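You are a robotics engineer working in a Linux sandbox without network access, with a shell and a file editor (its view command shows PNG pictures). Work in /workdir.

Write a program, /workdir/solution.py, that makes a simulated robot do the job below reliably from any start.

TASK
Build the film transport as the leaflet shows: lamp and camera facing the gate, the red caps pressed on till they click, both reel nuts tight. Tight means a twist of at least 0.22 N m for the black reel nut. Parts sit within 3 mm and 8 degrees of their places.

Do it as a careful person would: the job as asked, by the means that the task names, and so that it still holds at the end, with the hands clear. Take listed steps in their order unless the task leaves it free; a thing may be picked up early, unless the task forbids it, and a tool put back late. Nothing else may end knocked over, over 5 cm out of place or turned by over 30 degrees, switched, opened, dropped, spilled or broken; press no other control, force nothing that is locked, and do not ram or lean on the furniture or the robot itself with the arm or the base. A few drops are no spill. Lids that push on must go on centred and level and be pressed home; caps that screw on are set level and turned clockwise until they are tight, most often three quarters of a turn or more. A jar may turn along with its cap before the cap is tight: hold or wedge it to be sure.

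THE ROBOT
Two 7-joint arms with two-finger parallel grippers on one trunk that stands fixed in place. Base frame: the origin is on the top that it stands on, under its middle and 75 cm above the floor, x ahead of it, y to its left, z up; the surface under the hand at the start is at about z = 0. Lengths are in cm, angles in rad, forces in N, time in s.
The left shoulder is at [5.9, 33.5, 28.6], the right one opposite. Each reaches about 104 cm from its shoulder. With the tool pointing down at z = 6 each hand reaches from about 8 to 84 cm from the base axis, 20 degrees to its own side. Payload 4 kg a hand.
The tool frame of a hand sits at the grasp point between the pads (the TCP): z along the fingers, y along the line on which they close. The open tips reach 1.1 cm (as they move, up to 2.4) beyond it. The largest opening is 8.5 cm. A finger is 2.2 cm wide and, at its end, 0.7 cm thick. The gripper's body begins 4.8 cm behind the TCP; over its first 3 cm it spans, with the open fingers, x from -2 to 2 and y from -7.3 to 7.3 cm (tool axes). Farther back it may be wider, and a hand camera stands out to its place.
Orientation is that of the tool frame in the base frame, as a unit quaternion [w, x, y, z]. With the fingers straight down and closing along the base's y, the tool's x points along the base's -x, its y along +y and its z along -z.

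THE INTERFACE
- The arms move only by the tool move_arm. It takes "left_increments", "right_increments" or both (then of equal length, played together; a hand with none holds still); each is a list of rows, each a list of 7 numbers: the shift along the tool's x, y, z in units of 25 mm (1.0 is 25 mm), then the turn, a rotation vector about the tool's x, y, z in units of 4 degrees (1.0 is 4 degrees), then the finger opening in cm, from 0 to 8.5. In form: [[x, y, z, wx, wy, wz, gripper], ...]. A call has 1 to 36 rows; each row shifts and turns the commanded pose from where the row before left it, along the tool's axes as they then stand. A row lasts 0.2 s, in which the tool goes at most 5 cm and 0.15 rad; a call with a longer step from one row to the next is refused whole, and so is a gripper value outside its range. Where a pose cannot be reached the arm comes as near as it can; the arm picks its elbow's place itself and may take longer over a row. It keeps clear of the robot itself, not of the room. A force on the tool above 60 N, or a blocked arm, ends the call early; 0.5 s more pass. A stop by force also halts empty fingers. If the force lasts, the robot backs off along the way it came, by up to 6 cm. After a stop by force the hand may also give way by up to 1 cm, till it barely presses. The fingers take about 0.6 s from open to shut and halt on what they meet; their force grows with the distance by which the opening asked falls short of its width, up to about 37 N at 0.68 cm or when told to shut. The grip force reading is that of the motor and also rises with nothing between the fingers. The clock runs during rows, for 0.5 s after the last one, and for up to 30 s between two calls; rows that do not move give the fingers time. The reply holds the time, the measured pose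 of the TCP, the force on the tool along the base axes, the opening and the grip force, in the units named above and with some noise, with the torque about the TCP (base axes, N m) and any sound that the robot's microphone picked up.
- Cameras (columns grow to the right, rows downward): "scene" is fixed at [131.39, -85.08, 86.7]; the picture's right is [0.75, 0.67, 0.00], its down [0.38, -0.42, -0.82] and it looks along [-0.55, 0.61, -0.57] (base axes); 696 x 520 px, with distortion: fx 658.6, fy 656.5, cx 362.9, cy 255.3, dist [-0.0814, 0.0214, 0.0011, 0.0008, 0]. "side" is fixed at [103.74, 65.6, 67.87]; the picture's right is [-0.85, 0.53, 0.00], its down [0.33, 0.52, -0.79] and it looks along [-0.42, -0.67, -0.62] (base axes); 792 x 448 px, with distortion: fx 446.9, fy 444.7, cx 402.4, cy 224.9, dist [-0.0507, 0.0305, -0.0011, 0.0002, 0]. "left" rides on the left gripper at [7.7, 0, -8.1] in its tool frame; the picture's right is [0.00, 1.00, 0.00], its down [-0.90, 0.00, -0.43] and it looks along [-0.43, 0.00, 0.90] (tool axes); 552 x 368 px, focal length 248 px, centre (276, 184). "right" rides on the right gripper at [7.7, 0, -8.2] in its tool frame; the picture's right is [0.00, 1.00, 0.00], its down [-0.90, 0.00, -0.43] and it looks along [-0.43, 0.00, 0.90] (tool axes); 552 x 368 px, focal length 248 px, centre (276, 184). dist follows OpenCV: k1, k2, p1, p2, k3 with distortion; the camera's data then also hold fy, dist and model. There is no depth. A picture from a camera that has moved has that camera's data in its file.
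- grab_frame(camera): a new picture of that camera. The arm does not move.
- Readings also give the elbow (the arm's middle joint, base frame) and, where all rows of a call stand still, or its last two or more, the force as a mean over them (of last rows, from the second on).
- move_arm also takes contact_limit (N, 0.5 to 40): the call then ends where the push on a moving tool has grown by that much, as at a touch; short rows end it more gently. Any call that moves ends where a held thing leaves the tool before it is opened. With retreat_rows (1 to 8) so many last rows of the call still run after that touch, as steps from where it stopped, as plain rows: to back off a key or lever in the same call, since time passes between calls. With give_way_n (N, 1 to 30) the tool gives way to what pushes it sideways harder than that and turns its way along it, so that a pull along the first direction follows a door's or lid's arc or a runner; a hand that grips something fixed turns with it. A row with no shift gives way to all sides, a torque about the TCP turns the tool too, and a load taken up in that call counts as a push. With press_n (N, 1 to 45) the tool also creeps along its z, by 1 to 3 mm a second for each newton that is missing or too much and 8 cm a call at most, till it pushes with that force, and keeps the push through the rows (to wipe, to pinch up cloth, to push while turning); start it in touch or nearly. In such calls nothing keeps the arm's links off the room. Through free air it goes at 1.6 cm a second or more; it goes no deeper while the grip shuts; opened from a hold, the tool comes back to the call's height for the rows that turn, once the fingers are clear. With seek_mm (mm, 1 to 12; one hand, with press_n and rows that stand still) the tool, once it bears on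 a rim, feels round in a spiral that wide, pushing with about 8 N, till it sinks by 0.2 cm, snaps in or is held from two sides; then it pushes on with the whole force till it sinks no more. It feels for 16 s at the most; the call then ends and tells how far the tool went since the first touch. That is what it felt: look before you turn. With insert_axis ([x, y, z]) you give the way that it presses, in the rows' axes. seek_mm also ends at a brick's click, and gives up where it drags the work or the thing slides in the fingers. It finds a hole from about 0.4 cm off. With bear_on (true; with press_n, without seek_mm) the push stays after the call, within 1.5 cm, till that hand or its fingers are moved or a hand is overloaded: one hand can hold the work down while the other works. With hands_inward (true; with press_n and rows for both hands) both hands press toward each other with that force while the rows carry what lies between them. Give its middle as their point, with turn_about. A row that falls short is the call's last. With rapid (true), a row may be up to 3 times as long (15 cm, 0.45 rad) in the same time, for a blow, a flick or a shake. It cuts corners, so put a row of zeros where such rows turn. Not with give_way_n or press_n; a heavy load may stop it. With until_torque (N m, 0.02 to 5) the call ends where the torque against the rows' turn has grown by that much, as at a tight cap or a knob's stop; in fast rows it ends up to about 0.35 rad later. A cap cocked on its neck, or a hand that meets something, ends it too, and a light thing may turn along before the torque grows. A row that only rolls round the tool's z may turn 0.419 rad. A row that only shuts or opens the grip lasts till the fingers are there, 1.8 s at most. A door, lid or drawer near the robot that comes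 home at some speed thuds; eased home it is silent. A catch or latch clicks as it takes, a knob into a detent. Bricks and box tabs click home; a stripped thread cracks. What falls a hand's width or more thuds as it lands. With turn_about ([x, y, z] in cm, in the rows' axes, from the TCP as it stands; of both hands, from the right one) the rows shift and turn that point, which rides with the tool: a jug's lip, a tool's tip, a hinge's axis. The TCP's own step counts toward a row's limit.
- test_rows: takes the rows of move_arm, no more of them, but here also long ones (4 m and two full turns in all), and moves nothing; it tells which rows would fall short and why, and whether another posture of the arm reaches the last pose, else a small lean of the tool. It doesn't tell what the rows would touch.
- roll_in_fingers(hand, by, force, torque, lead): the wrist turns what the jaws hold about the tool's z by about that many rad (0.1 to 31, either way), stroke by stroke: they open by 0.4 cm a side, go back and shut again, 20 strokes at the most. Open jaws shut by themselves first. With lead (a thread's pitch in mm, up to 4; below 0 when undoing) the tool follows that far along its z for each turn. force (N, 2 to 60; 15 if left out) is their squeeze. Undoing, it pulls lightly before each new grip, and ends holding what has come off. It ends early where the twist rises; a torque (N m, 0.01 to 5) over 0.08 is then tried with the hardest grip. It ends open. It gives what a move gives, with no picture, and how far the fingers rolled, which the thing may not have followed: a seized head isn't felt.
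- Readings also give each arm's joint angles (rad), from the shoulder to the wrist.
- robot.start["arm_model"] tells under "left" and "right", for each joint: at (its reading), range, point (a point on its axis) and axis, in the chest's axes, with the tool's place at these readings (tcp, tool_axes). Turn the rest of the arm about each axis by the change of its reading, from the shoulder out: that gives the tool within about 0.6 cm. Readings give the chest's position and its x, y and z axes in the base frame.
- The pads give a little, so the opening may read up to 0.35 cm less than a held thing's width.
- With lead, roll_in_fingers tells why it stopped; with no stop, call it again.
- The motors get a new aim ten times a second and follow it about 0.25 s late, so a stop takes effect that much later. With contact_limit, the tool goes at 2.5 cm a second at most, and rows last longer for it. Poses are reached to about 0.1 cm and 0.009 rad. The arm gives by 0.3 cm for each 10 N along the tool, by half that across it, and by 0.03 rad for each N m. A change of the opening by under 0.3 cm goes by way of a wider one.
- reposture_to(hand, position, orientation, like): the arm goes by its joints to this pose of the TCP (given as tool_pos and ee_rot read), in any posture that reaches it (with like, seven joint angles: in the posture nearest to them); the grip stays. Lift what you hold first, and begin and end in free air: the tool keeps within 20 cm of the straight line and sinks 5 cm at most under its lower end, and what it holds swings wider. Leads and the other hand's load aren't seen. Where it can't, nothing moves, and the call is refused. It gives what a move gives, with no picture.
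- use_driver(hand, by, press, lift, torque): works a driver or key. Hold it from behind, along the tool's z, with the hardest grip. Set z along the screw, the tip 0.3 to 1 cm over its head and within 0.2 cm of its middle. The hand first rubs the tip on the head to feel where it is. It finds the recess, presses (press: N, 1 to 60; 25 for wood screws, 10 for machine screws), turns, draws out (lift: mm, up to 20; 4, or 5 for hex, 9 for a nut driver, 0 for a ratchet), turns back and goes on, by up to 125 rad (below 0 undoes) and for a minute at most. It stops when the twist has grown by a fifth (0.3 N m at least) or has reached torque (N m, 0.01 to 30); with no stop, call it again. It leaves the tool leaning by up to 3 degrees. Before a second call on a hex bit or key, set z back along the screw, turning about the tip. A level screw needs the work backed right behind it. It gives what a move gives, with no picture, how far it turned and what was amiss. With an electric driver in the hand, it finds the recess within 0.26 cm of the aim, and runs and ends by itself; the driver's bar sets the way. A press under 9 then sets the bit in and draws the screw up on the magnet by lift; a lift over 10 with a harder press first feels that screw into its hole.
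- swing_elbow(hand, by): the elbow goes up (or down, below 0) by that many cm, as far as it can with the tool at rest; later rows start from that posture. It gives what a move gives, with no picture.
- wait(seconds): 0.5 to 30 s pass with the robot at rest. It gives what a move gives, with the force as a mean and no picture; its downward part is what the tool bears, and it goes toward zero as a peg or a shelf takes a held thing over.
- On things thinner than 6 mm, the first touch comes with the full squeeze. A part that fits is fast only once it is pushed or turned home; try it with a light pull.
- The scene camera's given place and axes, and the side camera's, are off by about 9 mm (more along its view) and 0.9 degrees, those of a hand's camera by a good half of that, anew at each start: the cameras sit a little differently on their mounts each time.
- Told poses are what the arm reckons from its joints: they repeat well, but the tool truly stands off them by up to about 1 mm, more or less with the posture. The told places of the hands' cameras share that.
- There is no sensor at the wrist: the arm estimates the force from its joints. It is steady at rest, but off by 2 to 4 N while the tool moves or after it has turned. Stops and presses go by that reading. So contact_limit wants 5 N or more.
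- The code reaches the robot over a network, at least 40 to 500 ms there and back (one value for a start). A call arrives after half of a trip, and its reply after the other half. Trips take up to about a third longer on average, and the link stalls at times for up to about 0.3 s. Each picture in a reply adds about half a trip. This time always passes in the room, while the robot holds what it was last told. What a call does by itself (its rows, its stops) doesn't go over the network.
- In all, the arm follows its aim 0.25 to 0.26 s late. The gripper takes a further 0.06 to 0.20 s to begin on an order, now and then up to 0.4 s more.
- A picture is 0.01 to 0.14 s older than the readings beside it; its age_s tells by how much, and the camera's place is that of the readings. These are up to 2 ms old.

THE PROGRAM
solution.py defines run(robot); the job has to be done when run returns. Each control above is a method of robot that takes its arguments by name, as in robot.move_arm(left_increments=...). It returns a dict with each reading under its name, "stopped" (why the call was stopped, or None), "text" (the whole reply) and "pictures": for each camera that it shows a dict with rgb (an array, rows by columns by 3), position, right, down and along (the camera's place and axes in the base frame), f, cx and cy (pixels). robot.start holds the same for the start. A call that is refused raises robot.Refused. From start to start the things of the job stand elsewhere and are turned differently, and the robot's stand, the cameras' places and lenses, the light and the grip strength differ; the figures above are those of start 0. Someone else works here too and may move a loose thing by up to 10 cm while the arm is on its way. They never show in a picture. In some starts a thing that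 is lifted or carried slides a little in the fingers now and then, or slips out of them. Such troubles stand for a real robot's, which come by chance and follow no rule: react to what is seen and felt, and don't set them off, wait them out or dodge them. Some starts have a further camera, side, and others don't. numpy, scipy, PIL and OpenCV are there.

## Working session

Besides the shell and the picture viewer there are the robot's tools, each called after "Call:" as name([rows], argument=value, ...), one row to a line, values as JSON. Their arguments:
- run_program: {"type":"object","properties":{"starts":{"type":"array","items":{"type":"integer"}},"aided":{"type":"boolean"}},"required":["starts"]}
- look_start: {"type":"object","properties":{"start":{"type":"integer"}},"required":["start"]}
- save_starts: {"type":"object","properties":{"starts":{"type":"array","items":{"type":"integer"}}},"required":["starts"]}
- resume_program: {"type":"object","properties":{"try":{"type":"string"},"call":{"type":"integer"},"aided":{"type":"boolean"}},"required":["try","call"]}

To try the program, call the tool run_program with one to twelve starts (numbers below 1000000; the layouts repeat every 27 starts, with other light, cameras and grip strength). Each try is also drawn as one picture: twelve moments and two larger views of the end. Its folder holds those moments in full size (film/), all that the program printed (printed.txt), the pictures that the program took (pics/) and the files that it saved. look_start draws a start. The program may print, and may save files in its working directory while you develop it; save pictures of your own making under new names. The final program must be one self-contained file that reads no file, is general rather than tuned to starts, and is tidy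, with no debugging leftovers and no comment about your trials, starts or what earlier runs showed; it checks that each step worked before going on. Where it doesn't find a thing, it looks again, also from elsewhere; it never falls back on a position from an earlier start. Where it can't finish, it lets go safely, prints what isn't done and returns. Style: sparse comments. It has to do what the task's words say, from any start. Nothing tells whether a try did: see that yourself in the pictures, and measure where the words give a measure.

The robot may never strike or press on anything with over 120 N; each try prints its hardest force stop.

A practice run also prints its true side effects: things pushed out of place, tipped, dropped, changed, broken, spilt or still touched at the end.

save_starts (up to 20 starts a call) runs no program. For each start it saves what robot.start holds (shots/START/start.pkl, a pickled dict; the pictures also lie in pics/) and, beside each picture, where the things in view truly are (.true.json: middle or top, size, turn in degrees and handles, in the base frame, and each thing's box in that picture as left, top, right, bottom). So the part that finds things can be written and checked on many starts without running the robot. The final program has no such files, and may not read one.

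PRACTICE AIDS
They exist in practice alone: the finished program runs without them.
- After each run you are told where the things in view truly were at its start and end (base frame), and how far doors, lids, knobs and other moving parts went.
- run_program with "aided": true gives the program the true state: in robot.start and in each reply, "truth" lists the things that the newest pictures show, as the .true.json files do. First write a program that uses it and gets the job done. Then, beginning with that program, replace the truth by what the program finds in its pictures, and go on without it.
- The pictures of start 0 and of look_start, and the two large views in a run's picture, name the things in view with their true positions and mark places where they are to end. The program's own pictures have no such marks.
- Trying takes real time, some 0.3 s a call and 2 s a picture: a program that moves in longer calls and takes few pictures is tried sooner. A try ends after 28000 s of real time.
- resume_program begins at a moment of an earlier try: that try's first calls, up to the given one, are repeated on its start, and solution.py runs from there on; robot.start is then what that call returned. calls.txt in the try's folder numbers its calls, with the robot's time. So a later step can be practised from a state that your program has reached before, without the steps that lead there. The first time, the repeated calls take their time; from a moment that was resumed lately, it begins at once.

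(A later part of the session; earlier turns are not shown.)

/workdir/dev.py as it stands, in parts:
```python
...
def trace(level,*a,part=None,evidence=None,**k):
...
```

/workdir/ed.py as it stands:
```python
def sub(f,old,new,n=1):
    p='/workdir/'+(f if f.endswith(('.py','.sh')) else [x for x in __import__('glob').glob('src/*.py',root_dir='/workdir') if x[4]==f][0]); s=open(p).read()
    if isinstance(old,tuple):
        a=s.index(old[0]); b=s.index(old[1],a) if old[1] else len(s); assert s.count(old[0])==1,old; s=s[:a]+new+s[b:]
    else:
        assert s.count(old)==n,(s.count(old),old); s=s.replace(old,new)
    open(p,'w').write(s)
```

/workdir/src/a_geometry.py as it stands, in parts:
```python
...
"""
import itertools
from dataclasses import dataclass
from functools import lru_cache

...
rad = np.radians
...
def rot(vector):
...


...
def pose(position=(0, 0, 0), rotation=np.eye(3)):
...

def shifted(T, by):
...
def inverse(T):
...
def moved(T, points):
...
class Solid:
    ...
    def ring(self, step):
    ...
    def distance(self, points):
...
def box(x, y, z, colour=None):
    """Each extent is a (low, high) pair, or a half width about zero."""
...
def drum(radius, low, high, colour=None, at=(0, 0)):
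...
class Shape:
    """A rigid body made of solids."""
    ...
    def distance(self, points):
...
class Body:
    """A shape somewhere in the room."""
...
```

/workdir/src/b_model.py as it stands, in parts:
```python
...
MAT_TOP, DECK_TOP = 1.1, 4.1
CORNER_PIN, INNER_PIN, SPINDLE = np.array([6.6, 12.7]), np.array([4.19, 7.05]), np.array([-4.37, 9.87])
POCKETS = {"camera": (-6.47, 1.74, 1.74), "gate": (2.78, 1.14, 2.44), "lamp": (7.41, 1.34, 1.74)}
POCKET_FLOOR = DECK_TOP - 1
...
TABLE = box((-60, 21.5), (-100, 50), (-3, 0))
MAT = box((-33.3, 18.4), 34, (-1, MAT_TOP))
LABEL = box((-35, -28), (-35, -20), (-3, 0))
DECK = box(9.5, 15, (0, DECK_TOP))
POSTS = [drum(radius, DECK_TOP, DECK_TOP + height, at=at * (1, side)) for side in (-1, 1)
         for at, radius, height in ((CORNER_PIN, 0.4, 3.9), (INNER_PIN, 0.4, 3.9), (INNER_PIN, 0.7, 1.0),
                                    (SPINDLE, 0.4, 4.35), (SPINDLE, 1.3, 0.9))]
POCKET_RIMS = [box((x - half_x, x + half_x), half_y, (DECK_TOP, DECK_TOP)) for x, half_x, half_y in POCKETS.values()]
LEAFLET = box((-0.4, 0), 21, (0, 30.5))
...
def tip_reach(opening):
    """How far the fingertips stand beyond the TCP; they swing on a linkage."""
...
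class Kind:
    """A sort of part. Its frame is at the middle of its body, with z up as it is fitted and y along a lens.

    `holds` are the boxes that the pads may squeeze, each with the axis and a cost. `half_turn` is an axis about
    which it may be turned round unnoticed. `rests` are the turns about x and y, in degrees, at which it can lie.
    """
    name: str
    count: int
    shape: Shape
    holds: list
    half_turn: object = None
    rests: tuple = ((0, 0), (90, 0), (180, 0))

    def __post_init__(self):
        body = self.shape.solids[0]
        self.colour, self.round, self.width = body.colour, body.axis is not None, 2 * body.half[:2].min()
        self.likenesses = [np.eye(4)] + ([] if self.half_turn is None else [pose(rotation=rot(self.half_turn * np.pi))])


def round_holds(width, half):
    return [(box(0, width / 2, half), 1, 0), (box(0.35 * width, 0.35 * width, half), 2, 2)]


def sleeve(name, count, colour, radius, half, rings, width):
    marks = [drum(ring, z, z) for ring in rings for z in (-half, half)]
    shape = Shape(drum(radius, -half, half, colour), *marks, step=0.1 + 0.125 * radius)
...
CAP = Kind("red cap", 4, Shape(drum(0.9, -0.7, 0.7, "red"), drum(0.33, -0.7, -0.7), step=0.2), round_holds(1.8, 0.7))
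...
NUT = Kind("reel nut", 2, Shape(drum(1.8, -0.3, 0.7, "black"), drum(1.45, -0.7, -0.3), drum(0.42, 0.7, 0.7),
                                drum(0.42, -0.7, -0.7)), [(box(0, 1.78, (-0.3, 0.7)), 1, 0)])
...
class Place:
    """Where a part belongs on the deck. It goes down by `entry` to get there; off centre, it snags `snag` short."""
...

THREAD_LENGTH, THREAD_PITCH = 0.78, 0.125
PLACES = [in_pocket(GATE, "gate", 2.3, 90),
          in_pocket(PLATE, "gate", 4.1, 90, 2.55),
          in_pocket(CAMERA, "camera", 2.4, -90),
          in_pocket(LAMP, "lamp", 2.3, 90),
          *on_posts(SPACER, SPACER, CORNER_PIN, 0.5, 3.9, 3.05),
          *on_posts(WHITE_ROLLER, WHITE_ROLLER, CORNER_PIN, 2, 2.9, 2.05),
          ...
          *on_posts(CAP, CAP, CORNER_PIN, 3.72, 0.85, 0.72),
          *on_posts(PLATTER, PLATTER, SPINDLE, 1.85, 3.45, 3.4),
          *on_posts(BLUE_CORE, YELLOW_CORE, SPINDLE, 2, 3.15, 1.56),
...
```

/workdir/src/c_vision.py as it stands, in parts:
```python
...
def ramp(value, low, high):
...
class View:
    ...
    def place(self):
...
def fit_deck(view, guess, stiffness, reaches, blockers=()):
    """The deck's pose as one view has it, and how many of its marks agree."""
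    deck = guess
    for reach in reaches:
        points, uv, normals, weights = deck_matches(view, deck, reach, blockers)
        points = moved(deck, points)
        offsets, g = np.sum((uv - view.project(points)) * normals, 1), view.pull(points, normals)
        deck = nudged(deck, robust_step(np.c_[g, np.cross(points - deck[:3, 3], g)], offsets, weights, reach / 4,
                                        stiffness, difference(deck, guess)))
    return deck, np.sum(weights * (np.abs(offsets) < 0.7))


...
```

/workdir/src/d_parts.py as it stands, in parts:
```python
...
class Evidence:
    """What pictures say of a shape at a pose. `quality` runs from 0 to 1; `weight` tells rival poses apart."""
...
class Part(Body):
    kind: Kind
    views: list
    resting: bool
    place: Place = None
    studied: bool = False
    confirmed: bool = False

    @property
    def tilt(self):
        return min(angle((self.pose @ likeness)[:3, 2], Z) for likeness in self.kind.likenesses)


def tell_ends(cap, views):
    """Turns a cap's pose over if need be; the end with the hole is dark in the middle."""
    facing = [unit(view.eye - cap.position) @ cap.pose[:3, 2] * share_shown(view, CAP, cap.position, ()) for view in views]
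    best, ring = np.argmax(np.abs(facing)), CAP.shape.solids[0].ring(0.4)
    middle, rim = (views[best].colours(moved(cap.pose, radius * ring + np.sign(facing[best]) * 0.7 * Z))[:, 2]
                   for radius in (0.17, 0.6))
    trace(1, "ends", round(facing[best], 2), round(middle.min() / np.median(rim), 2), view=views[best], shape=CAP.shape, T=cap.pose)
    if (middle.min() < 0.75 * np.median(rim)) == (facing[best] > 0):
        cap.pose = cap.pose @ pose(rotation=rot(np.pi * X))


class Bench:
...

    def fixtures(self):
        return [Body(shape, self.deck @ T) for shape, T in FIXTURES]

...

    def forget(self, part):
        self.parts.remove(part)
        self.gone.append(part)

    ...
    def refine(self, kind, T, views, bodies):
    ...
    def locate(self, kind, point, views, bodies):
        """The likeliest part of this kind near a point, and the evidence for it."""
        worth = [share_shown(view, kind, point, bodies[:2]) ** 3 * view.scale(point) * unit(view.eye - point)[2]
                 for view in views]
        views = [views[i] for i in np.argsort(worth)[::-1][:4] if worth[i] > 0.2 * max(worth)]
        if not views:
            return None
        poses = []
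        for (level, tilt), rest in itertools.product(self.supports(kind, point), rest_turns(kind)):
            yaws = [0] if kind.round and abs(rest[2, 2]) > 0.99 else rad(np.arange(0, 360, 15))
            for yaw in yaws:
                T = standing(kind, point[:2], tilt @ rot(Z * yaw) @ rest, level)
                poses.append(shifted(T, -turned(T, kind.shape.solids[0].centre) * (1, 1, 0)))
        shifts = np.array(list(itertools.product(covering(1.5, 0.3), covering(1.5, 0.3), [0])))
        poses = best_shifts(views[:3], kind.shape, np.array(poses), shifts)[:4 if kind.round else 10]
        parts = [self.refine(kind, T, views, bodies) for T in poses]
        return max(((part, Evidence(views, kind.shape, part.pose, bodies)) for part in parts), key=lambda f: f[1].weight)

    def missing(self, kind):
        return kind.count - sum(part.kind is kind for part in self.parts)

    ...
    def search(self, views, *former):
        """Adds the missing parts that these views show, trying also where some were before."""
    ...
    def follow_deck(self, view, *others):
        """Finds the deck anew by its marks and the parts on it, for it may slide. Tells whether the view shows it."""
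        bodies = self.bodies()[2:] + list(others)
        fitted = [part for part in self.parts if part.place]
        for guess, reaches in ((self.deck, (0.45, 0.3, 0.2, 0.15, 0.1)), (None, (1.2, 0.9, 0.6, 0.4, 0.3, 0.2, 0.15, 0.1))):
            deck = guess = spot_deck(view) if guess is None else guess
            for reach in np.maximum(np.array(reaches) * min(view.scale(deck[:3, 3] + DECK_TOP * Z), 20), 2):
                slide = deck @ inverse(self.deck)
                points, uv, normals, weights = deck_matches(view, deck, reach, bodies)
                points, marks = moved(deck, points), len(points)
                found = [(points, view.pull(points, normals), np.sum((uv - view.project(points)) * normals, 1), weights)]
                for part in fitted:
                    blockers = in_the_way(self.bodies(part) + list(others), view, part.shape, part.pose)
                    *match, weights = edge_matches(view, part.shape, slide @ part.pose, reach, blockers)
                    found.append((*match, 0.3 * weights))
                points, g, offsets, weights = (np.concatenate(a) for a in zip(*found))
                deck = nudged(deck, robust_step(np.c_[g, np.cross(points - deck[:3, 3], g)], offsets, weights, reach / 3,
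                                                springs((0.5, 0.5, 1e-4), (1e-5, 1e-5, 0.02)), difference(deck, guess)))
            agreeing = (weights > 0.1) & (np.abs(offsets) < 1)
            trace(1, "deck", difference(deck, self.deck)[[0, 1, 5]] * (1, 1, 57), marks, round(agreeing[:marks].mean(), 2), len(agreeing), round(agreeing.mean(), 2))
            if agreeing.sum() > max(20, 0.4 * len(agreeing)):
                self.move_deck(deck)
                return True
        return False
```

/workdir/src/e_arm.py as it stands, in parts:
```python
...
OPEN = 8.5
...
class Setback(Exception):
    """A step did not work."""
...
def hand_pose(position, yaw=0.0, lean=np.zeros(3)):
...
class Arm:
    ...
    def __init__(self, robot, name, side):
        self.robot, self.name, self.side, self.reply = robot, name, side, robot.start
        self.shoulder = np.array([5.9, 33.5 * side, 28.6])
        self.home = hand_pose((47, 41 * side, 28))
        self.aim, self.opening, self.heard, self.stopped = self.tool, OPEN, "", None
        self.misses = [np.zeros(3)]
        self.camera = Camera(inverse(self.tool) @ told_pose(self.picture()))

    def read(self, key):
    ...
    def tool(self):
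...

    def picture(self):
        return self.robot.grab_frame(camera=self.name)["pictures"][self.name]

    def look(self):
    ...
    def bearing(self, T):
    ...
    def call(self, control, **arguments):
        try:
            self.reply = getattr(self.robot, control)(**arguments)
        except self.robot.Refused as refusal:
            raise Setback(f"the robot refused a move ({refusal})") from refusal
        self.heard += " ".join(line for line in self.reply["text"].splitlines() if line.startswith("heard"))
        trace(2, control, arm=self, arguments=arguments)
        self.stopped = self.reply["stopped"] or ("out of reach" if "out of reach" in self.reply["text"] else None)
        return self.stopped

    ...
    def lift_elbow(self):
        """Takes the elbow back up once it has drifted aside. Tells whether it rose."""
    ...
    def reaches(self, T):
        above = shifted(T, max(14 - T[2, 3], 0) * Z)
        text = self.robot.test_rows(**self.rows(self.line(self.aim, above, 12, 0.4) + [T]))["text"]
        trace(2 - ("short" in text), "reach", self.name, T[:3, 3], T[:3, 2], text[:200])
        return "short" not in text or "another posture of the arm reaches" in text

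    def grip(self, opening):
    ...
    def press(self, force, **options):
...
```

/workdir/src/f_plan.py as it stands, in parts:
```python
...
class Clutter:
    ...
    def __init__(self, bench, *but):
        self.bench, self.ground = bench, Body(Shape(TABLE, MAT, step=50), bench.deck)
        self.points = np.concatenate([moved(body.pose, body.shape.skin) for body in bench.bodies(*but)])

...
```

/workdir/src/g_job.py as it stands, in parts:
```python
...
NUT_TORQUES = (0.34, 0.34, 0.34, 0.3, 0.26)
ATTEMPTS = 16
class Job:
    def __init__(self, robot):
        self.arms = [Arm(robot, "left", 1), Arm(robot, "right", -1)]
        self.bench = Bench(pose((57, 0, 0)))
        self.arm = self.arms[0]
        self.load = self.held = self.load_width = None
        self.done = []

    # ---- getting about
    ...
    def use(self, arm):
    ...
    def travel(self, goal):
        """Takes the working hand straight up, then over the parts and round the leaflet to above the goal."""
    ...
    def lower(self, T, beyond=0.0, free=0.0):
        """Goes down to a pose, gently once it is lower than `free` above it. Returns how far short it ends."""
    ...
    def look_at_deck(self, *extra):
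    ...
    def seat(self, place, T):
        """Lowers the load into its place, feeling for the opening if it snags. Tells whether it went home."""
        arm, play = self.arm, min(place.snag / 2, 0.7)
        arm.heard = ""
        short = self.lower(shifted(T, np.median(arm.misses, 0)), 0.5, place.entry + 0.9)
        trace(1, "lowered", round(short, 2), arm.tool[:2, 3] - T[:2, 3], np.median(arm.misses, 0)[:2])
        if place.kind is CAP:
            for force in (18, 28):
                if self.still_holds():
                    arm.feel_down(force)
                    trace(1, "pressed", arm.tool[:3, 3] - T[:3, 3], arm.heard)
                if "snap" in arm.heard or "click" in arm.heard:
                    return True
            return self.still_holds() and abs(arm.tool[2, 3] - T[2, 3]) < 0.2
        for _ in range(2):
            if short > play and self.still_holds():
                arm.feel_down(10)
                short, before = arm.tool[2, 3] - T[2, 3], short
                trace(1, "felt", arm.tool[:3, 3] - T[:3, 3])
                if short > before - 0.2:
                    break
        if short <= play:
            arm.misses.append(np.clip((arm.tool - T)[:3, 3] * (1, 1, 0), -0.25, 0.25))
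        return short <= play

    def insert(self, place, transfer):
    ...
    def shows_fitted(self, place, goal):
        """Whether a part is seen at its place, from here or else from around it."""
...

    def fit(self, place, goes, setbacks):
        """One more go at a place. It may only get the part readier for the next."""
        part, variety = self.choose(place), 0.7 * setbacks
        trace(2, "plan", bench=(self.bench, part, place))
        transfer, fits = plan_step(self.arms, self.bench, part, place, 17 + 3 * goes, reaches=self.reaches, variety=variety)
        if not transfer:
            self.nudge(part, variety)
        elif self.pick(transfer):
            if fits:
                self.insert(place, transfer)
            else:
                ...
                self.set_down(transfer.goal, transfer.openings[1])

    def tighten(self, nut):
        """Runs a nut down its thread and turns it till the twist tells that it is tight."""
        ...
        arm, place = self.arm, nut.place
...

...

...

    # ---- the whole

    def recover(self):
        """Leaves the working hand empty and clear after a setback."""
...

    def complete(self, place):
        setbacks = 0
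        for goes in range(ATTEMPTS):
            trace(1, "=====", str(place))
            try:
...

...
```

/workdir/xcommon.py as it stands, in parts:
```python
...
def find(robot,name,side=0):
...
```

```bash
cd /workdir && cp -r src src_014 && python3 - <<'E'
from ed import sub
# cap ends
sub('d','''    trace(1, "ends", round(facing[best], 2), round(middle.min() / np.median(rim), 2), view=views[best], shape=CAP.shape, T=cap.pose)
    if (middle.min() < 0.75 * np.median(rim)) == (facing[best] > 0):''','''    shade = np.sort(middle)[:len(middle) // 2].mean() / np.median(rim)
    trace(1, "ends", round(facing[best], 2), round(shade, 2), view=views[best], shape=CAP.shape, T=cap.pose)
    if (shade < 0.82) == (facing[best] > 0):''')
# sunk poses
sub('d','''        parts = [self.refine(kind, T, views, bodies) for T in poses]
        return max(((part, Evidence(views, kind.shape, part.pose, bodies)) for part in parts), key=lambda f: f[1].weight)
''','''        parts = [self.refine(kind, T, views, bodies) for T in poses]
        found = [(part, Evidence(views, kind.shape, part.pose, bodies)) for part in parts]
        sunk = np.array([-self.ground().distance(moved(part.pose, kind.shape.skin)).min() for part in parts])
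        return found[np.argmax([evidence.weight for _, evidence in found] - 6 * ramp(sunk, 0.15, 0.4))]
''')
sub('d','''    def fixtures(self):
''','''    def ground(self):
        return Body(GROUND, self.deck)

    def fixtures(self):
''')
sub('b','''LABEL = box(''','''GROUND = Shape(TABLE, MAT, step=50)
LABEL = box(''')
sub('f','bench, Body(Shape(TABLE, MAT, step=50), bench.deck)','bench, bench.ground()')
sub('d','''                points, marks = moved(deck, points), len(points)
''','''                points = moved(deck, points)
''')
sub('d','marks, round(agreeing[:marks].mean(), 2), ','')
# names of places
sub('b','''CORNER_PIN, INNER_PIN, SPINDLE = np.array([6.6, 12.7]), np.array([4.19, 7.05]), np.array([-4.37, 9.87])
''','''LEFT_POSTS = {"corner pin": (6.6, 12.7), "inner pin": (4.19, 7.05), "spindle": (-4.37, 9.87)}
''')
sub('b',('POSTS = [drum(','POCKET_RIMS ='),'''POSTS = [drum(radius, DECK_TOP, DECK_TOP + height, at=np.multiply(LEFT_POSTS[post], (1, side))) for side in (-1, 1)
         for post, radius, height in (("corner pin", 0.4, 3.9), ("inner pin", 0.4, 3.9), ("inner pin", 0.7, 1.0),
                                      ("spindle", 0.4, 4.35), ("spindle", 1.3, 0.9))]
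''')
sub('b',('''    kind: Kind
    pose: np.ndarray
    entry''','THREAD_LENGTH, THREAD_PITCH'),'''    name: str
    kind: Kind
    pose: np.ndarray
    entry: float
    snag: float


def in_pocket(kind, pocket, height, yaw, entry=1.0):
    T = pose((POCKETS[pocket][0], 0, POCKET_FLOOR + height), rot(Z * rad(yaw)))
    return Place(kind.name, kind, T, entry, entry)


def on_posts(left, right, post, height, entry, snag):
    x, y = LEFT_POSTS[post]
    return [Place(f"{kind.name} on the {side} {post}", kind, pose((x, sign * y, DECK_TOP + height)), entry, snag)
            for kind, side, sign in ((left, "left", 1), (right, "right", -1))]


''')
sub('b',', CORNER_PIN,',', "corner pin",',3); sub('b',', INNER_PIN,',', "inner pin",',2); sub('b',', SPINDLE,',', "spindle",',3)
s=open('src/g_job.py').read().replace('{place}','{place.name}').replace('str(place)','place.name'); open('src/g_job.py','w').write(s)
E
grep -n "CORNER_PIN\|INNER_PIN\|SPINDLE" src/*.py *.py | grep -v "^solution\|^e[0-9]\|^x" | cut -c1-120 | head; python3 - <<'E'
import sys; sys.path.insert(0,'/workdir')
from dev import *
print(len(CAP.shape.solids[0].ring(0.4)), [p.name for p in PLACES])
E
cat sim.py | head -30; cat truth.py; ls shots/0 shots/0/pics; python3 -c "import pyflakes" ; python3 -c "import pycodestyle"
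```

```text
14 ['film gate', 'pressure plate', 'camera', 'lamp house', 'brass spacer on the left corner pin', 'brass spacer on the right corner pin', 'white roller on the left corner pin', 'white roller on the right corner pin', 'sprocket on the left inner pin', 'green roller on the right inner pin', 'red cap on the left inner pin', 'red cap on the right inner pin', 'red cap on the left corner pin', 'red cap on the right corner pin', 'reel platter on the left spindle', 'reel platter on the right spindle', 'blue core on the left spindle', 'yellow core on the right spindle', 'reel nut on the left spindle', 'reel nut on the right spindle']
from t8 import *
K={k.name:k for k in KINDS}
def loadb(f):
    deck,P,i,j=pickle.load(open(f,'rb')); b=Bench(deck); b.parts=[Part(K[n].shape,T,K[n],[],True,None if p is None else PLACES[p]) for n,T,p in P]; return b,b.parts[i],PLACES[j]
def d(tr): return f"{tr.arm.name[0]} cost {tr.cost:.1f} {desc(tr.arm,tr.part.pose@tr.likeness@tr.grasp)} | {desc(tr.arm,tr.goal@tr.grasp)} w {tr.width}"
def solve(b,p,pl,show=6.5):
    lim=dict(reaches=lambda a,T:True); out=[]; t=time.time(); head=f'{pl} {p.position.round(1)} tilt {np.degrees(p.tilt):.0f}'
    for n in range(6):
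        tr,fits=plan_step(arms,b,p,pl,17+3*n,**lim)
        if fits:
            if tr.cost>show or out: out.append('fit '+d(tr))
            break
        if not tr:
            nd=plan_nudge(arms,b,p,0)
            if nd: out.append(f'nudge {nd[0].name} {nd[1][:3,3]} {nd[2]}'); p.pose=shifted(p.pose,nd[2]-.25*unit(nd[2])); continue
            out.append('STUCK'); break
        out.append(f'{tr.part.kind.name}->{tr.goal[:3,3].round(1)} z{tr.goal[:3,2].round(1)} '+d(tr)); tr.part.pose=standing(tr.part.kind,tr.goal[:2,3],tr.goal[:3,:3],MAT_TOP)
    else: out.append('LOOP')
    return f'  {head} {time.time()-t:.0f}s',out
if __name__=='__main__':
  for s in sys.argv[1:]:
    b,_,_=loadb(f'benches/{s}.pkl'); print('==',s,flush=True)
    for pl in PLACES:
        p=min(b.loose(pl.kind),key=lambda p:-p.position[1]*np.sign(pl.pose[1,3])); h,out=solve(b,p,pl)
        if out: print(h,*out,sep='\n      ',flush=True)
        p.pose=b.deck@pl.pose; p.place=pl
import json,glob
def truth(s):
    out=[]
    for f in sorted(glob.glob(f'/workdir/shots/{s}/pics/*.true.json')):
        for t in json.load(open(f))['things']:
            if not any(o['name']==t['name'] and o.get('centre')==t.get('centre') for o in out): out.append(t)
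    return out
if __name__=='__main__':
    import collections
    D=collections.defaultdict(list)
    for s in range(27):
        for t in truth(s): D[t['name']].append((s,t))
    for n,l in D.items():
        print('##',n,len(l),{tuple(t['size']) for s,t in l}, {k for s,t in l for k in t}-{'name','centre','size','yaw','tilt','foot_top_z','box'})
        print('; '.join(f"{s}:{t['centre'][0]:.0f},{t['centre'][1]:.0f},{t['centre'][2]}"+(f" T{t['tilt']}" if t['tilt'] else '') for s,t in l))
shots/0:
pics
start.pkl

shots/0/pics:
000_left.json
000_left.png
000_left.true.json
000_right.json
000_right.png
000_right.true.json
000_scene.json
000_scene.png
000_scene.true.json
000_side.json
000_side.png
000_side.true.jsonTraceback (most recent call last):
  File "<string>", line 1, in <module>
    import pyflakes
ModuleNotFoundError: No module named 'pyflakes'
Traceback (most recent call last):
  File "<string>", line 1, in <module>
    import pycodestyle
ModuleNotFoundError: No module named 'pycodestyle'
```

```bash
cd /workdir && python3 - <<'E'
from ed import sub
sub('e','self.aim, self.opening, self.heard, self.stopped = self.tool, OPEN, "", None','self.aim, self.opening, self.clicked, self.stopped = self.tool, OPEN, False, None')
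sub('e','''    def picture(self):
        return self.robot.grab_frame(camera=self.name)["pictures"][self.name]
''','''    def request(self, control, **arguments):
        try:
            return getattr(self.robot, control)(**arguments)
        except self.robot.Refused as refusal:
            raise Setback(f"the robot refused {control} ({refusal})") from refusal

    def picture(self):
        return self.request("grab_frame", camera=self.name)["pictures"][self.name]
''')
sub('e',('''        try:
            self.reply = getattr''','''        trace(2, control'''),'''        self.reply = self.request(control, **arguments)
        self.clicked |= bool(re.search("^heard.*(snap|click)", self.reply["text"], re.MULTILINE))
''')
sub('e','self.robot.test_rows(**self.rows','self.request("test_rows", **self.rows')
sub('a','import itertools\n','import itertools\nimport re\n')
sub('d','''    def forget(self, part):
''','''    def at(self, place):
        return next((part for part in self.parts if part.place is place), None)

    def forget(self, part):
''')
sub('g','''        self.done = []
''','''        self.setbacks = []
''')
sub('g','arm.heard = ""','arm.clicked = False')
sub('g','T[:3, 3], arm.heard)','T[:3, 3], arm.clicked)')
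sub('g','if "snap" in arm.heard or "click" in arm.heard:','if arm.clicked:')
sub('g','''    def fit(self, place, goes, setbacks):''','''    def fit(self, place, goes):''')
sub('g','0.7 * setbacks','0.7 * len(self.setbacks)')
sub('g',('    def tighten(self, nut):','    # ---- the whole'),'''    def stand_over(self, part, height):
        """Brings the nearer hand upright over a fitted part. Returns the pose that is this high above the part."""
        self.use(self.arms[int(part.place.pose[1, 3] < 0)])
        yaw = self.arm.bearing(part.pose)
        self.travel(hand_pose(part.position + height * Z, yaw))
        self.look_at_deck()
        return hand_pose(part.position + height * Z, yaw)

    def press_home(self, cap):
        """Presses a cap that has not clicked yet with the shut fingertips."""
        T = self.stand_over(cap, CAP.shape.solids[0].half[2] + tip_reach(0))
        arm = self.arm
        arm.clicked = False
        arm.grip(0)
        self.lower(T, 0.5)
        arm.press(30)
        home = arm.clicked or abs(arm.tool[2, 3] - T[2, 3]) < 0.1
        trace(1, "pressed home", arm.clicked, arm.tool[:3, 3] - T[:3, 3])
        self.travel(T)
        if not home:
            self.bench.forget(cap)
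            raise Setback(f"the {cap.place.name} does not click")

    def tighten(self, nut):
        """Runs a nut down its thread and turns it till the twist tells that it is tight."""
        width = 2 * NUT.holds[0][0].half[1]
        T = self.stand_over(nut, tip_reach(width) - 0.35)
        arm, place = self.arm, nut.place
        arm.opening = width + 1.6
        if self.lower(T) > 0.3:
            raise Setback(f"the fingers met something over the {place.name}")
        for torque in NUT_TORQUES:
            arm.call("roll_in_fingers", hand=arm.name, by=15, force=30, torque=torque, lead=10 * THREAD_PITCH)
            trace(1, "rolled", arm.reply["text"][arm.reply["text"].find("fingers rolled"):].replace("\\n", "; "), round(arm.tool[2, 3] - T[2, 3], 2), arm.read("joint angles").round(1))
            tight = "rose to the torque" in arm.reply["text"]
            arm.lift_elbow()
            if tight:
                break
        arm.aim = arm.tool
        self.travel(T)
        nut.pose = self.bench.deck @ shifted(place.pose, -THREAD_LENGTH * Z)
        if not (self.shows_fitted(place, inverse(self.bench.deck) @ nut.pose) and tight):
            raise Setback(f"the {place.name} is not tight")

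    def fasten(self, part):
        if part.kind is NUT:
            self.tighten(part)
        elif part.kind is CAP and not self.arm.clicked:
            self.press_home(part)

''')
sub('g',('    def complete(self, place):',None),'''    def attempt(self, step, *arguments):
        """Takes a step, and recovers if it fails. Tells whether it went without a setback."""
        try:
            step(*arguments)
            return True
        except Setback as setback:
            trace(0, "SETBACK", setback)
            self.setbacks.append(setback)
            self.recover()
            return False

    def complete(self, place):
        self.setbacks = []
        for goes in range(ATTEMPTS):
            trace(1, "=====", place.name)
            if not self.bench.at(place):
                self.attempt(self.fit, place, goes)
            if self.bench.at(place) and self.attempt(self.fasten, self.bench.at(place)):
                return True
        return False


def run(robot):
    job, open_places = Job(robot), list(PLACES)
    if any(job.attempt(job.get_bearings) for _ in range(3)):
        while open_places and job.complete(open_places[0]):
            open_places.pop(0)
    if open_places:
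        print("Not done:", ", ".join(place.name for place in open_places))
        if job.setbacks:
            print("Last setback:", job.setbacks[-1])
    if not any(job.attempt(job.park) for _ in range(3)):
        print(f"Not done: taking the {job.arm.name} hand clear")
''')
E
grep -h "rolled" runs/014_*/out.txt | cut -c1-260 | awk 'NR<=9'; grep -h "rolled" runs/014_*/out.txt | grep -o "stopped:.*;" | cut -c1-80 | sort | uniq -c; grep -h "pressed" runs/014_*/out.txt | cut -c1-100 | head -12
```

```text
[804|23m|p95] rolled fingers rolled: 14.992; strokes: 6 -0.37 [ 0.2 0.9 -0.7 1.3 0.6 1.1 2. ]
[869|25m|p95] rolled fingers rolled: 13.439; strokes: 5 -0.6 [ 0.2 1. -0.8 1.3 0.7 1.1 2.8]
[935|28m|p95] rolled fingers rolled: 9.425; strokes: 6; stopped: the twist at the wrist rose to the torque asked for -0.72 [ 0.6 0.8 -0. 1.4 0. 1. 0.3]
[1044|31m|p103] rolled fingers rolled: 14.992; strokes: 6 -0.4 [ 0.7 0.7 0.6 1.7 -0.5 0.9 -2. ]
[1106|33m|p103] rolled fingers rolled: 13.788; strokes: 5 -0.78 [ 0.8 0.8 0.9 1.7 -0.7 1. -3. ]
[1165|35m|p103] rolled fingers rolled: 8.762; strokes: 5; stopped: the twist at the wrist rose to the torque asked for -1.0 [ 0.7 0.7 0.6 1.7 -0.5 0.9 -2.1]
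[891|24m|p99] rolled fingers rolled: 14.992; strokes: 6 -0.14 [ 0.1 0.9 -0.7 1.4 0.6 1.1 2. ]
[955|26m|p99] rolled fingers rolled: 13.614; strokes: 5 -0.31 [ 0.1 0.9 -0.9 1.5 0.8 1.1 2.9]
[1021|29m|p99] rolled fingers rolled: 9.442; strokes: 6; stopped: the twist at the wrist rose to the torque asked for -0.41 [ 0.4 0.7 -0.1 1.5 0.1 0.9 0.5]
[444|13m|p60] pressed [-0.01 0.05 -0. ] heard: snap
[474|14m|p63] pressed [0.02 0.06 0.02] heard: snap
[502|15m|p66] pressed [ 0.03 0.06 -0.03] heard: snap
[596|17m|p78] pressed [-0.02 0.03 -0.09] heard: snap
[558|15m|p67] pressed [ 0.12 0.09 -0.48] heard: snap
[590|16m|p70] pressed [ 0.09 0.03 -0.44] heard: snap
[626|17m|p73] pressed [ 0.11 0.12 -0.17] heard: snap
[653|18m|p76] pressed [ 0.03 0.08 -0.19] heard: snap
[710|18m|p79] pressed [ 0.01 0.11 -0.04] heard: snap
[746|19m|p82] pressed [0.06 0.07 0.05] heard: snap
[776|19m|p85] pressed [-0.1 0.02 -0.01] heard: snap
[807|20m|p88] pressed [-0.01 0.04 -0.01] heard: snap
```

```bash
cd /workdir && python3 - <<'E'
import glob,re
for d in sorted(glob.glob('runs/014_*')):
    L=open(d+'/all.txt').read().split('\n'); out=[]
    for i,l in enumerate(L):
        if '] rolled' in l:
            m=re.search(r'rolled: ([\d.]+).* (-?[\d.]+) \[',l); p=re.search(r'\} \[([^\]]*)\] F \[([^\]]*)\]',L[i-1]); 
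            out.append(f"{float(m[1]):.1f}:{m[2]} Fz{p[2].split()[2]}"+(' |' if 'rose' in l else ''))
    print(d[9:],*out)
E
grep -B3 -A8 "roll_in_fingers" runs/014_start139/all.txt | cut -c1-230 | sed -n 1,34p
```

```text
start139 15.0:-0.37 Fz-2.4 13.4:-0.6 Fz-5. 9.4:-0.72 Fz-1.4 | 15.0:-0.4 Fz0.7 13.8:-0.78 Fz3.8 8.8:-1.0 Fz1.3 |
start142 15.0:-0.14 Fz7.1 13.6:-0.31 Fz12.3 9.4:-0.41 Fz-0.2 | 15.0:-0.21 Fz0.5 13.6:-0.38 Fz-2.2 8.8:-0.52 Fz0.4 |
start146 15.0:-0.25 Fz3.1 13.6:-0.5 Fz5.1 9.4:-0.62 Fz-0.3 | 15.0:-0.27 Fz-0.4 13.6:-0.53 Fz0.6 8.8:-0.61 Fz-0.1 |
start147 15.0:-0.38 Fz1. 13.6:-0.78 Fz2.9 8.7:-0.98 Fz1.2 | 15.0:-0.25 Fz1.7 13.6:-0.46 Fz1. 8.7:-0.53 Fz-1. |
start148 15.0:-0.22 Fz1.3 13.6:-0.48 Fz-0.2 8.7:-0.61 Fz0.9 | 15.0:-0.26 Fz-2.3 13.6:-0.46 Fz-4.6 8.8:-0.6 Fz-1.8 |
start151 15.0:-0.26 Fz-1.1 13.6:-0.43 Fz0.7 8.8:-0.44 Fz-1.2 | 15.0:-0.22 Fz2.3 13.4:-0.49 Fz3. 9.7:-0.62 Fz-0.5 |
start152 15.0:-0.24 Fz-0.5 13.4:-0.47 Fz1.7 9.6:-0.58 Fz-1.1 | 15.0:-0.36 Fz-3.7 13.8:-0.69 Fz-4.7 8.8:-0.81 Fz-4.7 |
start156 15.0:-0.36 Fz-3.2 13.8:-0.48 Fz-5.7 9.4:-0.56 Fz0.3 | 15.0:-0.3 Fz-1.2 14.0:-0.53 Fz-1. 8.9:-0.82 Fz-1.5 |
start157 15.0:-0.15 Fz-3.1 13.4:-0.38 Fz-5.3 9.7:-0.5 Fz-1.4 | 15.0:-0.29 Fz0.8 13.8:-0.53 Fz0.9 8.7:-0.71 Fz1.2 |
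start158 15.0:-0.34 Fz1.2 13.6:-0.55 Fz1.2 9.4:-0.71 Fz-0.8 | 15.0:-0.28 Fz1.5 13.8:-0.46 Fz3.8 8.7:-0.61 Fz-0.4 |
start159 15.0:-0.24 Fz-0.3 13.6:-0.44 Fz-3.3 8.7:-0.66 Fz-0.7 | 15.0:-0.35 Fz-0.4 13.8:-0.49 Fz0.1 9.4:-0.64 Fz-0.8 |
start161 15.0:-0.2 Fz-1.2 13.6:-0.4 Fz-0.6 9.6:-0.64 Fz-1.2 | 15.0:-0.27 Fz1.6 13.4:-0.51 Fz1.9 9.6:-0.68 Fz0.1 |
[739|21m|p95] move_arm l {'left_increments': 1} [52.81 1.92 12.14] F [ 0.1 -1.2 1.8] w 5.2 J [ 0.5 0.8 -0.1 1.3 0.1 1. -0. ] 
[740|21m|p95] move_arm l {'left_increments': 4, 'contact_limit': 7} [52.8 1.89 10.31] F [-0.8 0.1 -1. ] w 5.2 J [ 0.5 0.8 -0.1 1.4 0.1 1. -0. ] 
[740|21m|p95] fast
[804|23m|p95] roll_in_fingers l {'hand': 'left', 'by': 15, 'force': 30, 'torque': 0.34, 'lead': 1.25} [52.72 1.79 10. ] F [ 2.6 -2.3 -2.4] w 5.33 J [ 0.2 0.9 -0.7 1.3 0.6 1.1 2. ] fingers rolled: 14.992 strokes: 6
[804|23m|p95] rolled fingers rolled: 14.992; strokes: 6 -0.37 [ 0.2 0.9 -0.7 1.3 0.6 1.1 2. ]
[806|23m|p95] swing_elbow l {'hand': 'left', 'by': 2.9834665500249002} [52.75 1.82 10.02] F [ 3.8 -1.6 -3.6] w 5.33 J [ 0.4 0.8 -0.3 1.4 0.3 1. 2.2] 
[806|23m|p95] elbow 3.0 2.5 [ 0.4 0.8 -0.3 1.4 0.3 1. 2.2] [-0.03 -0.07 -0.35 0.01 0. -2.43]
[869|25m|p95] roll_in_fingers l {'hand': 'left', 'by': 15, 'force': 30, 'torque': 0.34, 'lead': 1.25} [52.72 1.83 9.77] F [ 4.8 -2.9 -5. ] w 5.2 J [ 0.2 1. -0.8 1.3 0.7 1.1 2.8] fingers rolled: 13.439 strokes: 5
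[869|25m|p95] rolled fingers rolled: 13.439; strokes: 5 -0.6 [ 0.2 1. -0.8 1.3 0.7 1.1 2.8]
[870|25m|p95] swing_elbow l {'hand': 'left', 'by': 4.511322307873058} [52.73 1.83 9.78] F [ 4.1 -3.6 -5.9] w 5.2 J [ 0.3 0.9 -0.5 1.4 0.4 1. 3. ] 
[870|25m|p95] elbow 4.5 3.1 [ 0.3 0.9 -0.5 1.4 0.4 1. 3. ] [-0.05 -0.06 -0.59 -0.01 -0.01 2.99]
[935|28m|p95] roll_in_fingers l {'hand': 'left', 'by': 15, 'force': 30, 'torque': 0.34, 'lead': 1.25} [52.69 1.73 9.65] F [ 0. -0.2 -1.4] w 5.2 J [ 0.6 0.8 -0. 1.4 0. 1. 0.3] fingers rolled: 9.425 strokes: 6 stopped: the twist at 
[935|28m|p95] rolled fingers rolled: 9.425; strokes: 6; stopped: the twist at the wrist rose to the torque asked for -0.72 [ 0.6 0.8 -0. 1.4 0. 1. 0.3]
[936|28m|p95] move_arm l {'left_increments': 2} [52.65 1.75 12.87] F [-0.1 0.1 -1.9] w 5.2 J [ 0.6 0.8 -0. 1.3 0. 1.1 0.3] 
[937|28m|p95] move_arm l {'left_increments': 5} [52.76 1.95 12.8 ] F [ 0.1 0.4 -1.9] w 8.53 J [ 0.6 0.8 0.1 1.3 -0. 1.1 0. ] 
[937|28m|p96] deck [-0.01 -0.01 0.02] 74 0.91 691 0.7
[937|28m|p96] fitted? 0.7 0.26 0.9
[937|28m|p96] ===== reel nut on the right
[941|28m|p96] move_arm l {'left_increments': 13} [47. 41.02 27.93] F [-1. 1.5 -1.9] w 8.53 J [ 0. 0.3 0.3 1.6 -0.1 1.3 0.3] 
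[944|28m|p96] move_arm r {'right_increments': 14} [ 42.29 -42.19 13.02] F [-0.4 0.1 1.3] w 8.48 J [-0.4 0.4 -0.2 2. 0.1 0.7 1.5] 
--
[978|29m|p103] move_arm r {'right_increments': 1} [ 52.77 -17.9 12.09] F [-1.2 -0.5 -0.4] w 5.2 J [ 0.3 0.6 0.1 1.6 -0.1 0.9 0.1] 
[980|29m|p103] move_arm r {'right_increments': 4, 'contact_limit': 7} [ 52.79 -17.91 10.28] F [ 1.3 1.4 -0.3] w 5.2 J [ 0.3 0.7 0.1 1.6 -0.1 0.8 0.1] 
[980|29m|p103] fast
[1044|31m|p103] roll_in_fingers r {'hand': 'right', 'by': 15, 'force': 30, 'torque': 0.34, 'lead': 1.25} [ 52.8 -17.77 9.97] F [2.1 1.1 0.7] w 5.28 J [ 0.7 0.7 0.6 1.7 -0.5 0.9 -2. ] fingers rolled: 14.992 strokes: 6
[1044|31m|p103] rolled fingers rolled: 14.992; strokes: 6 -0.4 [ 0.7 0.7 0.6 1.7 -0.5 0.9 -2. ]
[1106|33m|p103] roll_in_fingers r {'hand': 'right', 'by': 15, 'force': 30, 'torque': 0.34, 'lead': 1.25} [ 52.86 -17.81 9.59] F [2. 2.2 3.8] w 5.2 J [ 0.8 0.8 0.9 1.7 -0.7 1. -3. ] fingers rolled: 13.788 strokes: 5
[1106|33m|p103] rolled fingers rolled: 13.788; strokes: 5 -0.78 [ 0.8 0.8 0.9 1.7 -0.7 1. -3. ]
[1107|33m|p103] swing_elbow r {'hand': 'right', 'by': 4.209921274013787} [ 52.86 -17.81 9.59] F [2. 2. 3.7] w 5.2 J [ 0.8 0.8 0.9 1.7 -0.7 1. -3. ] right hand out of reach, approached as far as the arm can: row 1
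[1107|33m|p103] elbow 4.2 0.0 [ 0.8 0.8 0.9 1.7 -0.7 1. -3. ] [ 0.08 0.02 -0.78 -0. -0.03 2.63]
[1165|35m|p103] roll_in_fingers r {'hand': 'right', 'by': 15, 'force': 30, 'torque': 0.34, 'lead': 1.25} [ 52.78 -17.84 9.37] F [2.2 1.1 1.3] w 5.15 J [ 0.7 0.7 0.6 1.7 -0.5 0.9 -2.1] fingers rolled: 8.762 strokes: 5 stopped: the 
[1165|35m|p103] rolled fingers rolled: 8.762; strokes: 5; stopped: the twist at the wrist rose to the torque asked for -1.0 [ 0.7 0.7 0.6 1.7 -0.5 0.9 -2.1]
[1166|36m|p103] move_arm r {'right_increments': 2} [ 52.78 -17.8 12.87] F [1.9 0.9 0.9] w 5.15 J [ 0.7 0.7 0.7 1.6 -0.5 1. -2.1] 
[1171|36m|p103] move_arm r {'right_increments': 24} [ 52.76 -17.81 12.76] F [ 1.4 -0.2 -1.2] w 8.53 J [ 0.3 0.6 -0. 1.6 0. 0.9 0. ] 
```

```bash
cd /workdir && cat > build.sh <<'E'
#!/bin/bash
# ./build.sh final -> stripped program; ./build.sh xtrace.py -> dev build
cd /workdir
if [ "$1" = final ]; then
  python3 - <<'P'
import glob,re
s='\n\n\n'.join(open(f).read().strip('\n') for f in sorted(glob.glob('src/*.py')))+'\n'
s=re.sub(r'(?m)^ *trace\(.*\n','',s); assert 'trace' not in s
open('solution.py','w').write(s)
P
else cat src/*.py "$@" > solution.py; fi
python3 -c "import ast;ast.parse(open('solution.py').read())"
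E
cat > lint.py <<'E'
import ast,re,collections,builtins,symtable
s=open('/workdir/solution.py').read(); t=ast.parse(s)
words=collections.Counter(re.findall(r'\w+',s))
for n in ast.walk(t):
    if isinstance(n,(ast.FunctionDef,ast.ClassDef)) and not n.name.startswith('__') and n.name!='run':
        if not any((isinstance(m,ast.Name) and m.id==n.name) or (isinstance(m,ast.Attribute) and m.attr==n.name) for m in ast.walk(t)): print('unused def',n.name)
    if isinstance(n,ast.FunctionDef):
        st={m.id for m in ast.walk(n) if isinstance(m,ast.Name) and isinstance(m.ctx,ast.Store)}|{a.arg for a in n.args.args}
        ld={m.id for m in ast.walk(n) if isinstance(m,ast.Name) and isinstance(m.ctx,ast.Load)}
        for v in st-ld-{'_','self'}: print('unused var',n.name,v)
ld={m.id for m in ast.walk(t) if isinstance(m,ast.Name) and isinstance(m.ctx,ast.Load)}
top=symtable.symtable(s,'s','exec'); G={x.get_name() for x in top.get_symbols() if x.is_assigned() or x.is_imported() or x.is_namespace()}
print('unused globals',G-ld-{'run'})
def walk(tb):
    for x in tb.get_symbols():
        if x.is_global() and x.is_referenced() and x.get_name() not in G and not hasattr(builtins,x.get_name()): print('UNDEFINED',tb.get_name(),x.get_name())
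    for c in tb.get_children(): walk(c)
walk(top)
sa={m.attr for m in ast.walk(t) if isinstance(m,ast.Attribute) and isinstance(m.ctx,ast.Store)}; la={m.attr for m in ast.walk(t) if isinstance(m,ast.Attribute) and isinstance(m.ctx,ast.Load)}
print('unused attrs',sa-la)
for i,l in enumerate(s.split('\n')):
    if len(l)>120: print(i+1,len(l),l)
E
./build.sh final && python3 lint.py; wc solution.py
```

```text
unused var line_strength normals
unused var plausible evidence
unused var line yaw_b
unused globals set()
unused attrs set()
301 122 GATE = Kind("film gate", 1, Shape(box(2.4, 1.1, 2.3, "black"), box(1.61, 0.22, (2.3, 2.3)), box(2.4, 1.1, (-0.25, -0.25)),
321 122 PLATTER = Kind("reel platter", 2, Shape(drum(4.6, -0.95, -0.65, "metal"), drum(1.22, -0.65, 0.95), drum(0.45, 0.95, 0.95),
325 123 RACK = Kind("plate rack", 1, Shape(box(2.05, 0.7, 0.75, "black"), box(1.61, 0.22, (0.75, 0.75))), [], Z, ((0, 0), (90, 0)))
651 123         found = [edge_matches(view, shape, T, max(2, reach * view.scale(T[:3, 3])), b) for view, b in zip(views, blockers)]
729 123     facing = [unit(view.eye - cap.position) @ cap.pose[:3, 2] * share_shown(view, CAP, cap.position, ()) for view in views]
841 121                 cues[kind][shown] += weight * (tint(colours, kind.colour) if kind.colour in (*HUES, "black") else curved)
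871 123             apart = [np.linalg.norm(view.project(part.position) - view.project(other.position)) / view.scale(part.position)
897 124         for guess, reaches in ((self.deck, (0.45, 0.3, 0.2, 0.15, 0.1)), (None, (1.2, 0.9, 0.6, 0.4, 0.3, 0.2, 0.15, 0.1))):
903 121                 found = [(points, view.pull(points, normals), np.sum((uv - view.project(points)) * normals, 1), weights)]
909 121                 deck = nudged(deck, robust_step(np.c_[g, np.cross(points - deck[:3, 3], g)], offsets, weights, reach / 3,
1071 125         """Flies along a route. Where the wrist would flip over or run out of turn, the arm goes by its joints, higher up."""
1142 126         spots = face.centre + np.array(list(itertools.product(*[spaced(h, h / 4 + 1e-3) for h in face.half * (1 - closing)])))
1154 151             costs = cost + 2.5 * np.maximum(1 - share, 0) + np.interp(np.abs(local[..., 0].mean(1)) * (half < 1.5 or 0.4), (0, 0.45, 0.9), (0, 0.4, 3))
1162 126     return min(leaflet.distance(links).min() - 5, leaflet.distance(moved(T, np.r_[HAND_BODY.skin, fingers(OPEN).skin])).min())
1185 134             cost = 0.8 * extra ** 2 + 2 * ramp(gap, 0.7, 0.1) ** 2 + np.interp(ground, (0, 0.1, 0.25), (5, 1, 0)) + ramp(body, 2, 0.5)
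1236 127                 alike = np.einsum("sab,gbc,ac->sg", ends[end][:, :3, :3], G[:, :3, :3], (ends[end][picks[end]] @ G[g])[:3, :3],
1265 123     return min([arm.strain(H) + clutter.crowding(arm, H, 3.0)[0] for arm, H in hands if arm.strain(H) < 7], default=np.inf)
1269 121     return np.array([min(part.position[0], 54), bench.deck[1, 3] + 26 * np.sign(part.position[1] - bench.deck[1, 3]), 0])
1275 125     for (spot, cost), rest, spin in itertools.product(free_spots(bench, part, staging_point(bench, part)), rests, spins(20)):
1319 122             tip = hand_pose(centre + aside * across + (0.25 + lean) * Z, yaw, rot(Z * arm.bearing(part.pose)) @ -Y * lean)
1324 137                 safe = bench.level(beyond) == bench.level(centre) and TABLE.distance(moved(inverse(bench.deck), beyond) * (1, 1, 0)) <= 0
1327 122                 cost = 6 * ramp(gaps[length], 3, 0) + length / 4 + np.linalg.norm(beyond - staging_point(bench, part)) / 2
1407 125         return [self.view_from(hand_pose(np.add(at, offset) * (1, self.arm.side, 1), 0, -Y * rad(22))) for at in TABLE_VIEWS]
1431 130         self.use(min(self.arms, key=lambda arm: arm.strain(arm.over(point)) - 0.5 * (arm is self.arm) - arm.side * point[1] / 30))
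1435 121         return [self.view_from(self.arm.over(point + rot(Z * (bearing + roll)) @ X * abs(roll), roll)) for roll in rolls]
1469 125                     self.bench.search(self.survey_side(offset) + [self.view_from(arm.over(self.bench.deck[:3, 3] + 20 * Z))])
1476 122                     tell_ends(parts[0], parts[0].views if abs(parts[0].pose[2, 2]) > 0.8 else [self.view_along(parts[0])])
1493 127         fits = [fit_shape([view], shape, guess, springs((0.15, 0.06, 0.04), (0.004, 0.01, 0.02), axes), (), (0.25, 0.15, 0.1))]
1502 131         qualities = [Evidence([view], shape, T).quality - (0 if T is fits[0] else 0.1 if far else 1) for T, far in zip(fits, slid)]
1619 123             seated, perched = (Evidence([view], shape, shifted(bench.deck @ goal, z * Z), bodies) for z in (0, place.snag))
1627 124         transfer, fits = plan_step(self.arms, self.bench, part, place, 17 + 3 * goes, reaches=self.reaches, variety=variety)
1693 124                     self.set_down(standing(self.load.kind, spot[:2], (arm.aim @ self.held)[:3, :3], MAT_TOP), arm.width + 2)
 1732 10013 84346 solution.py
```

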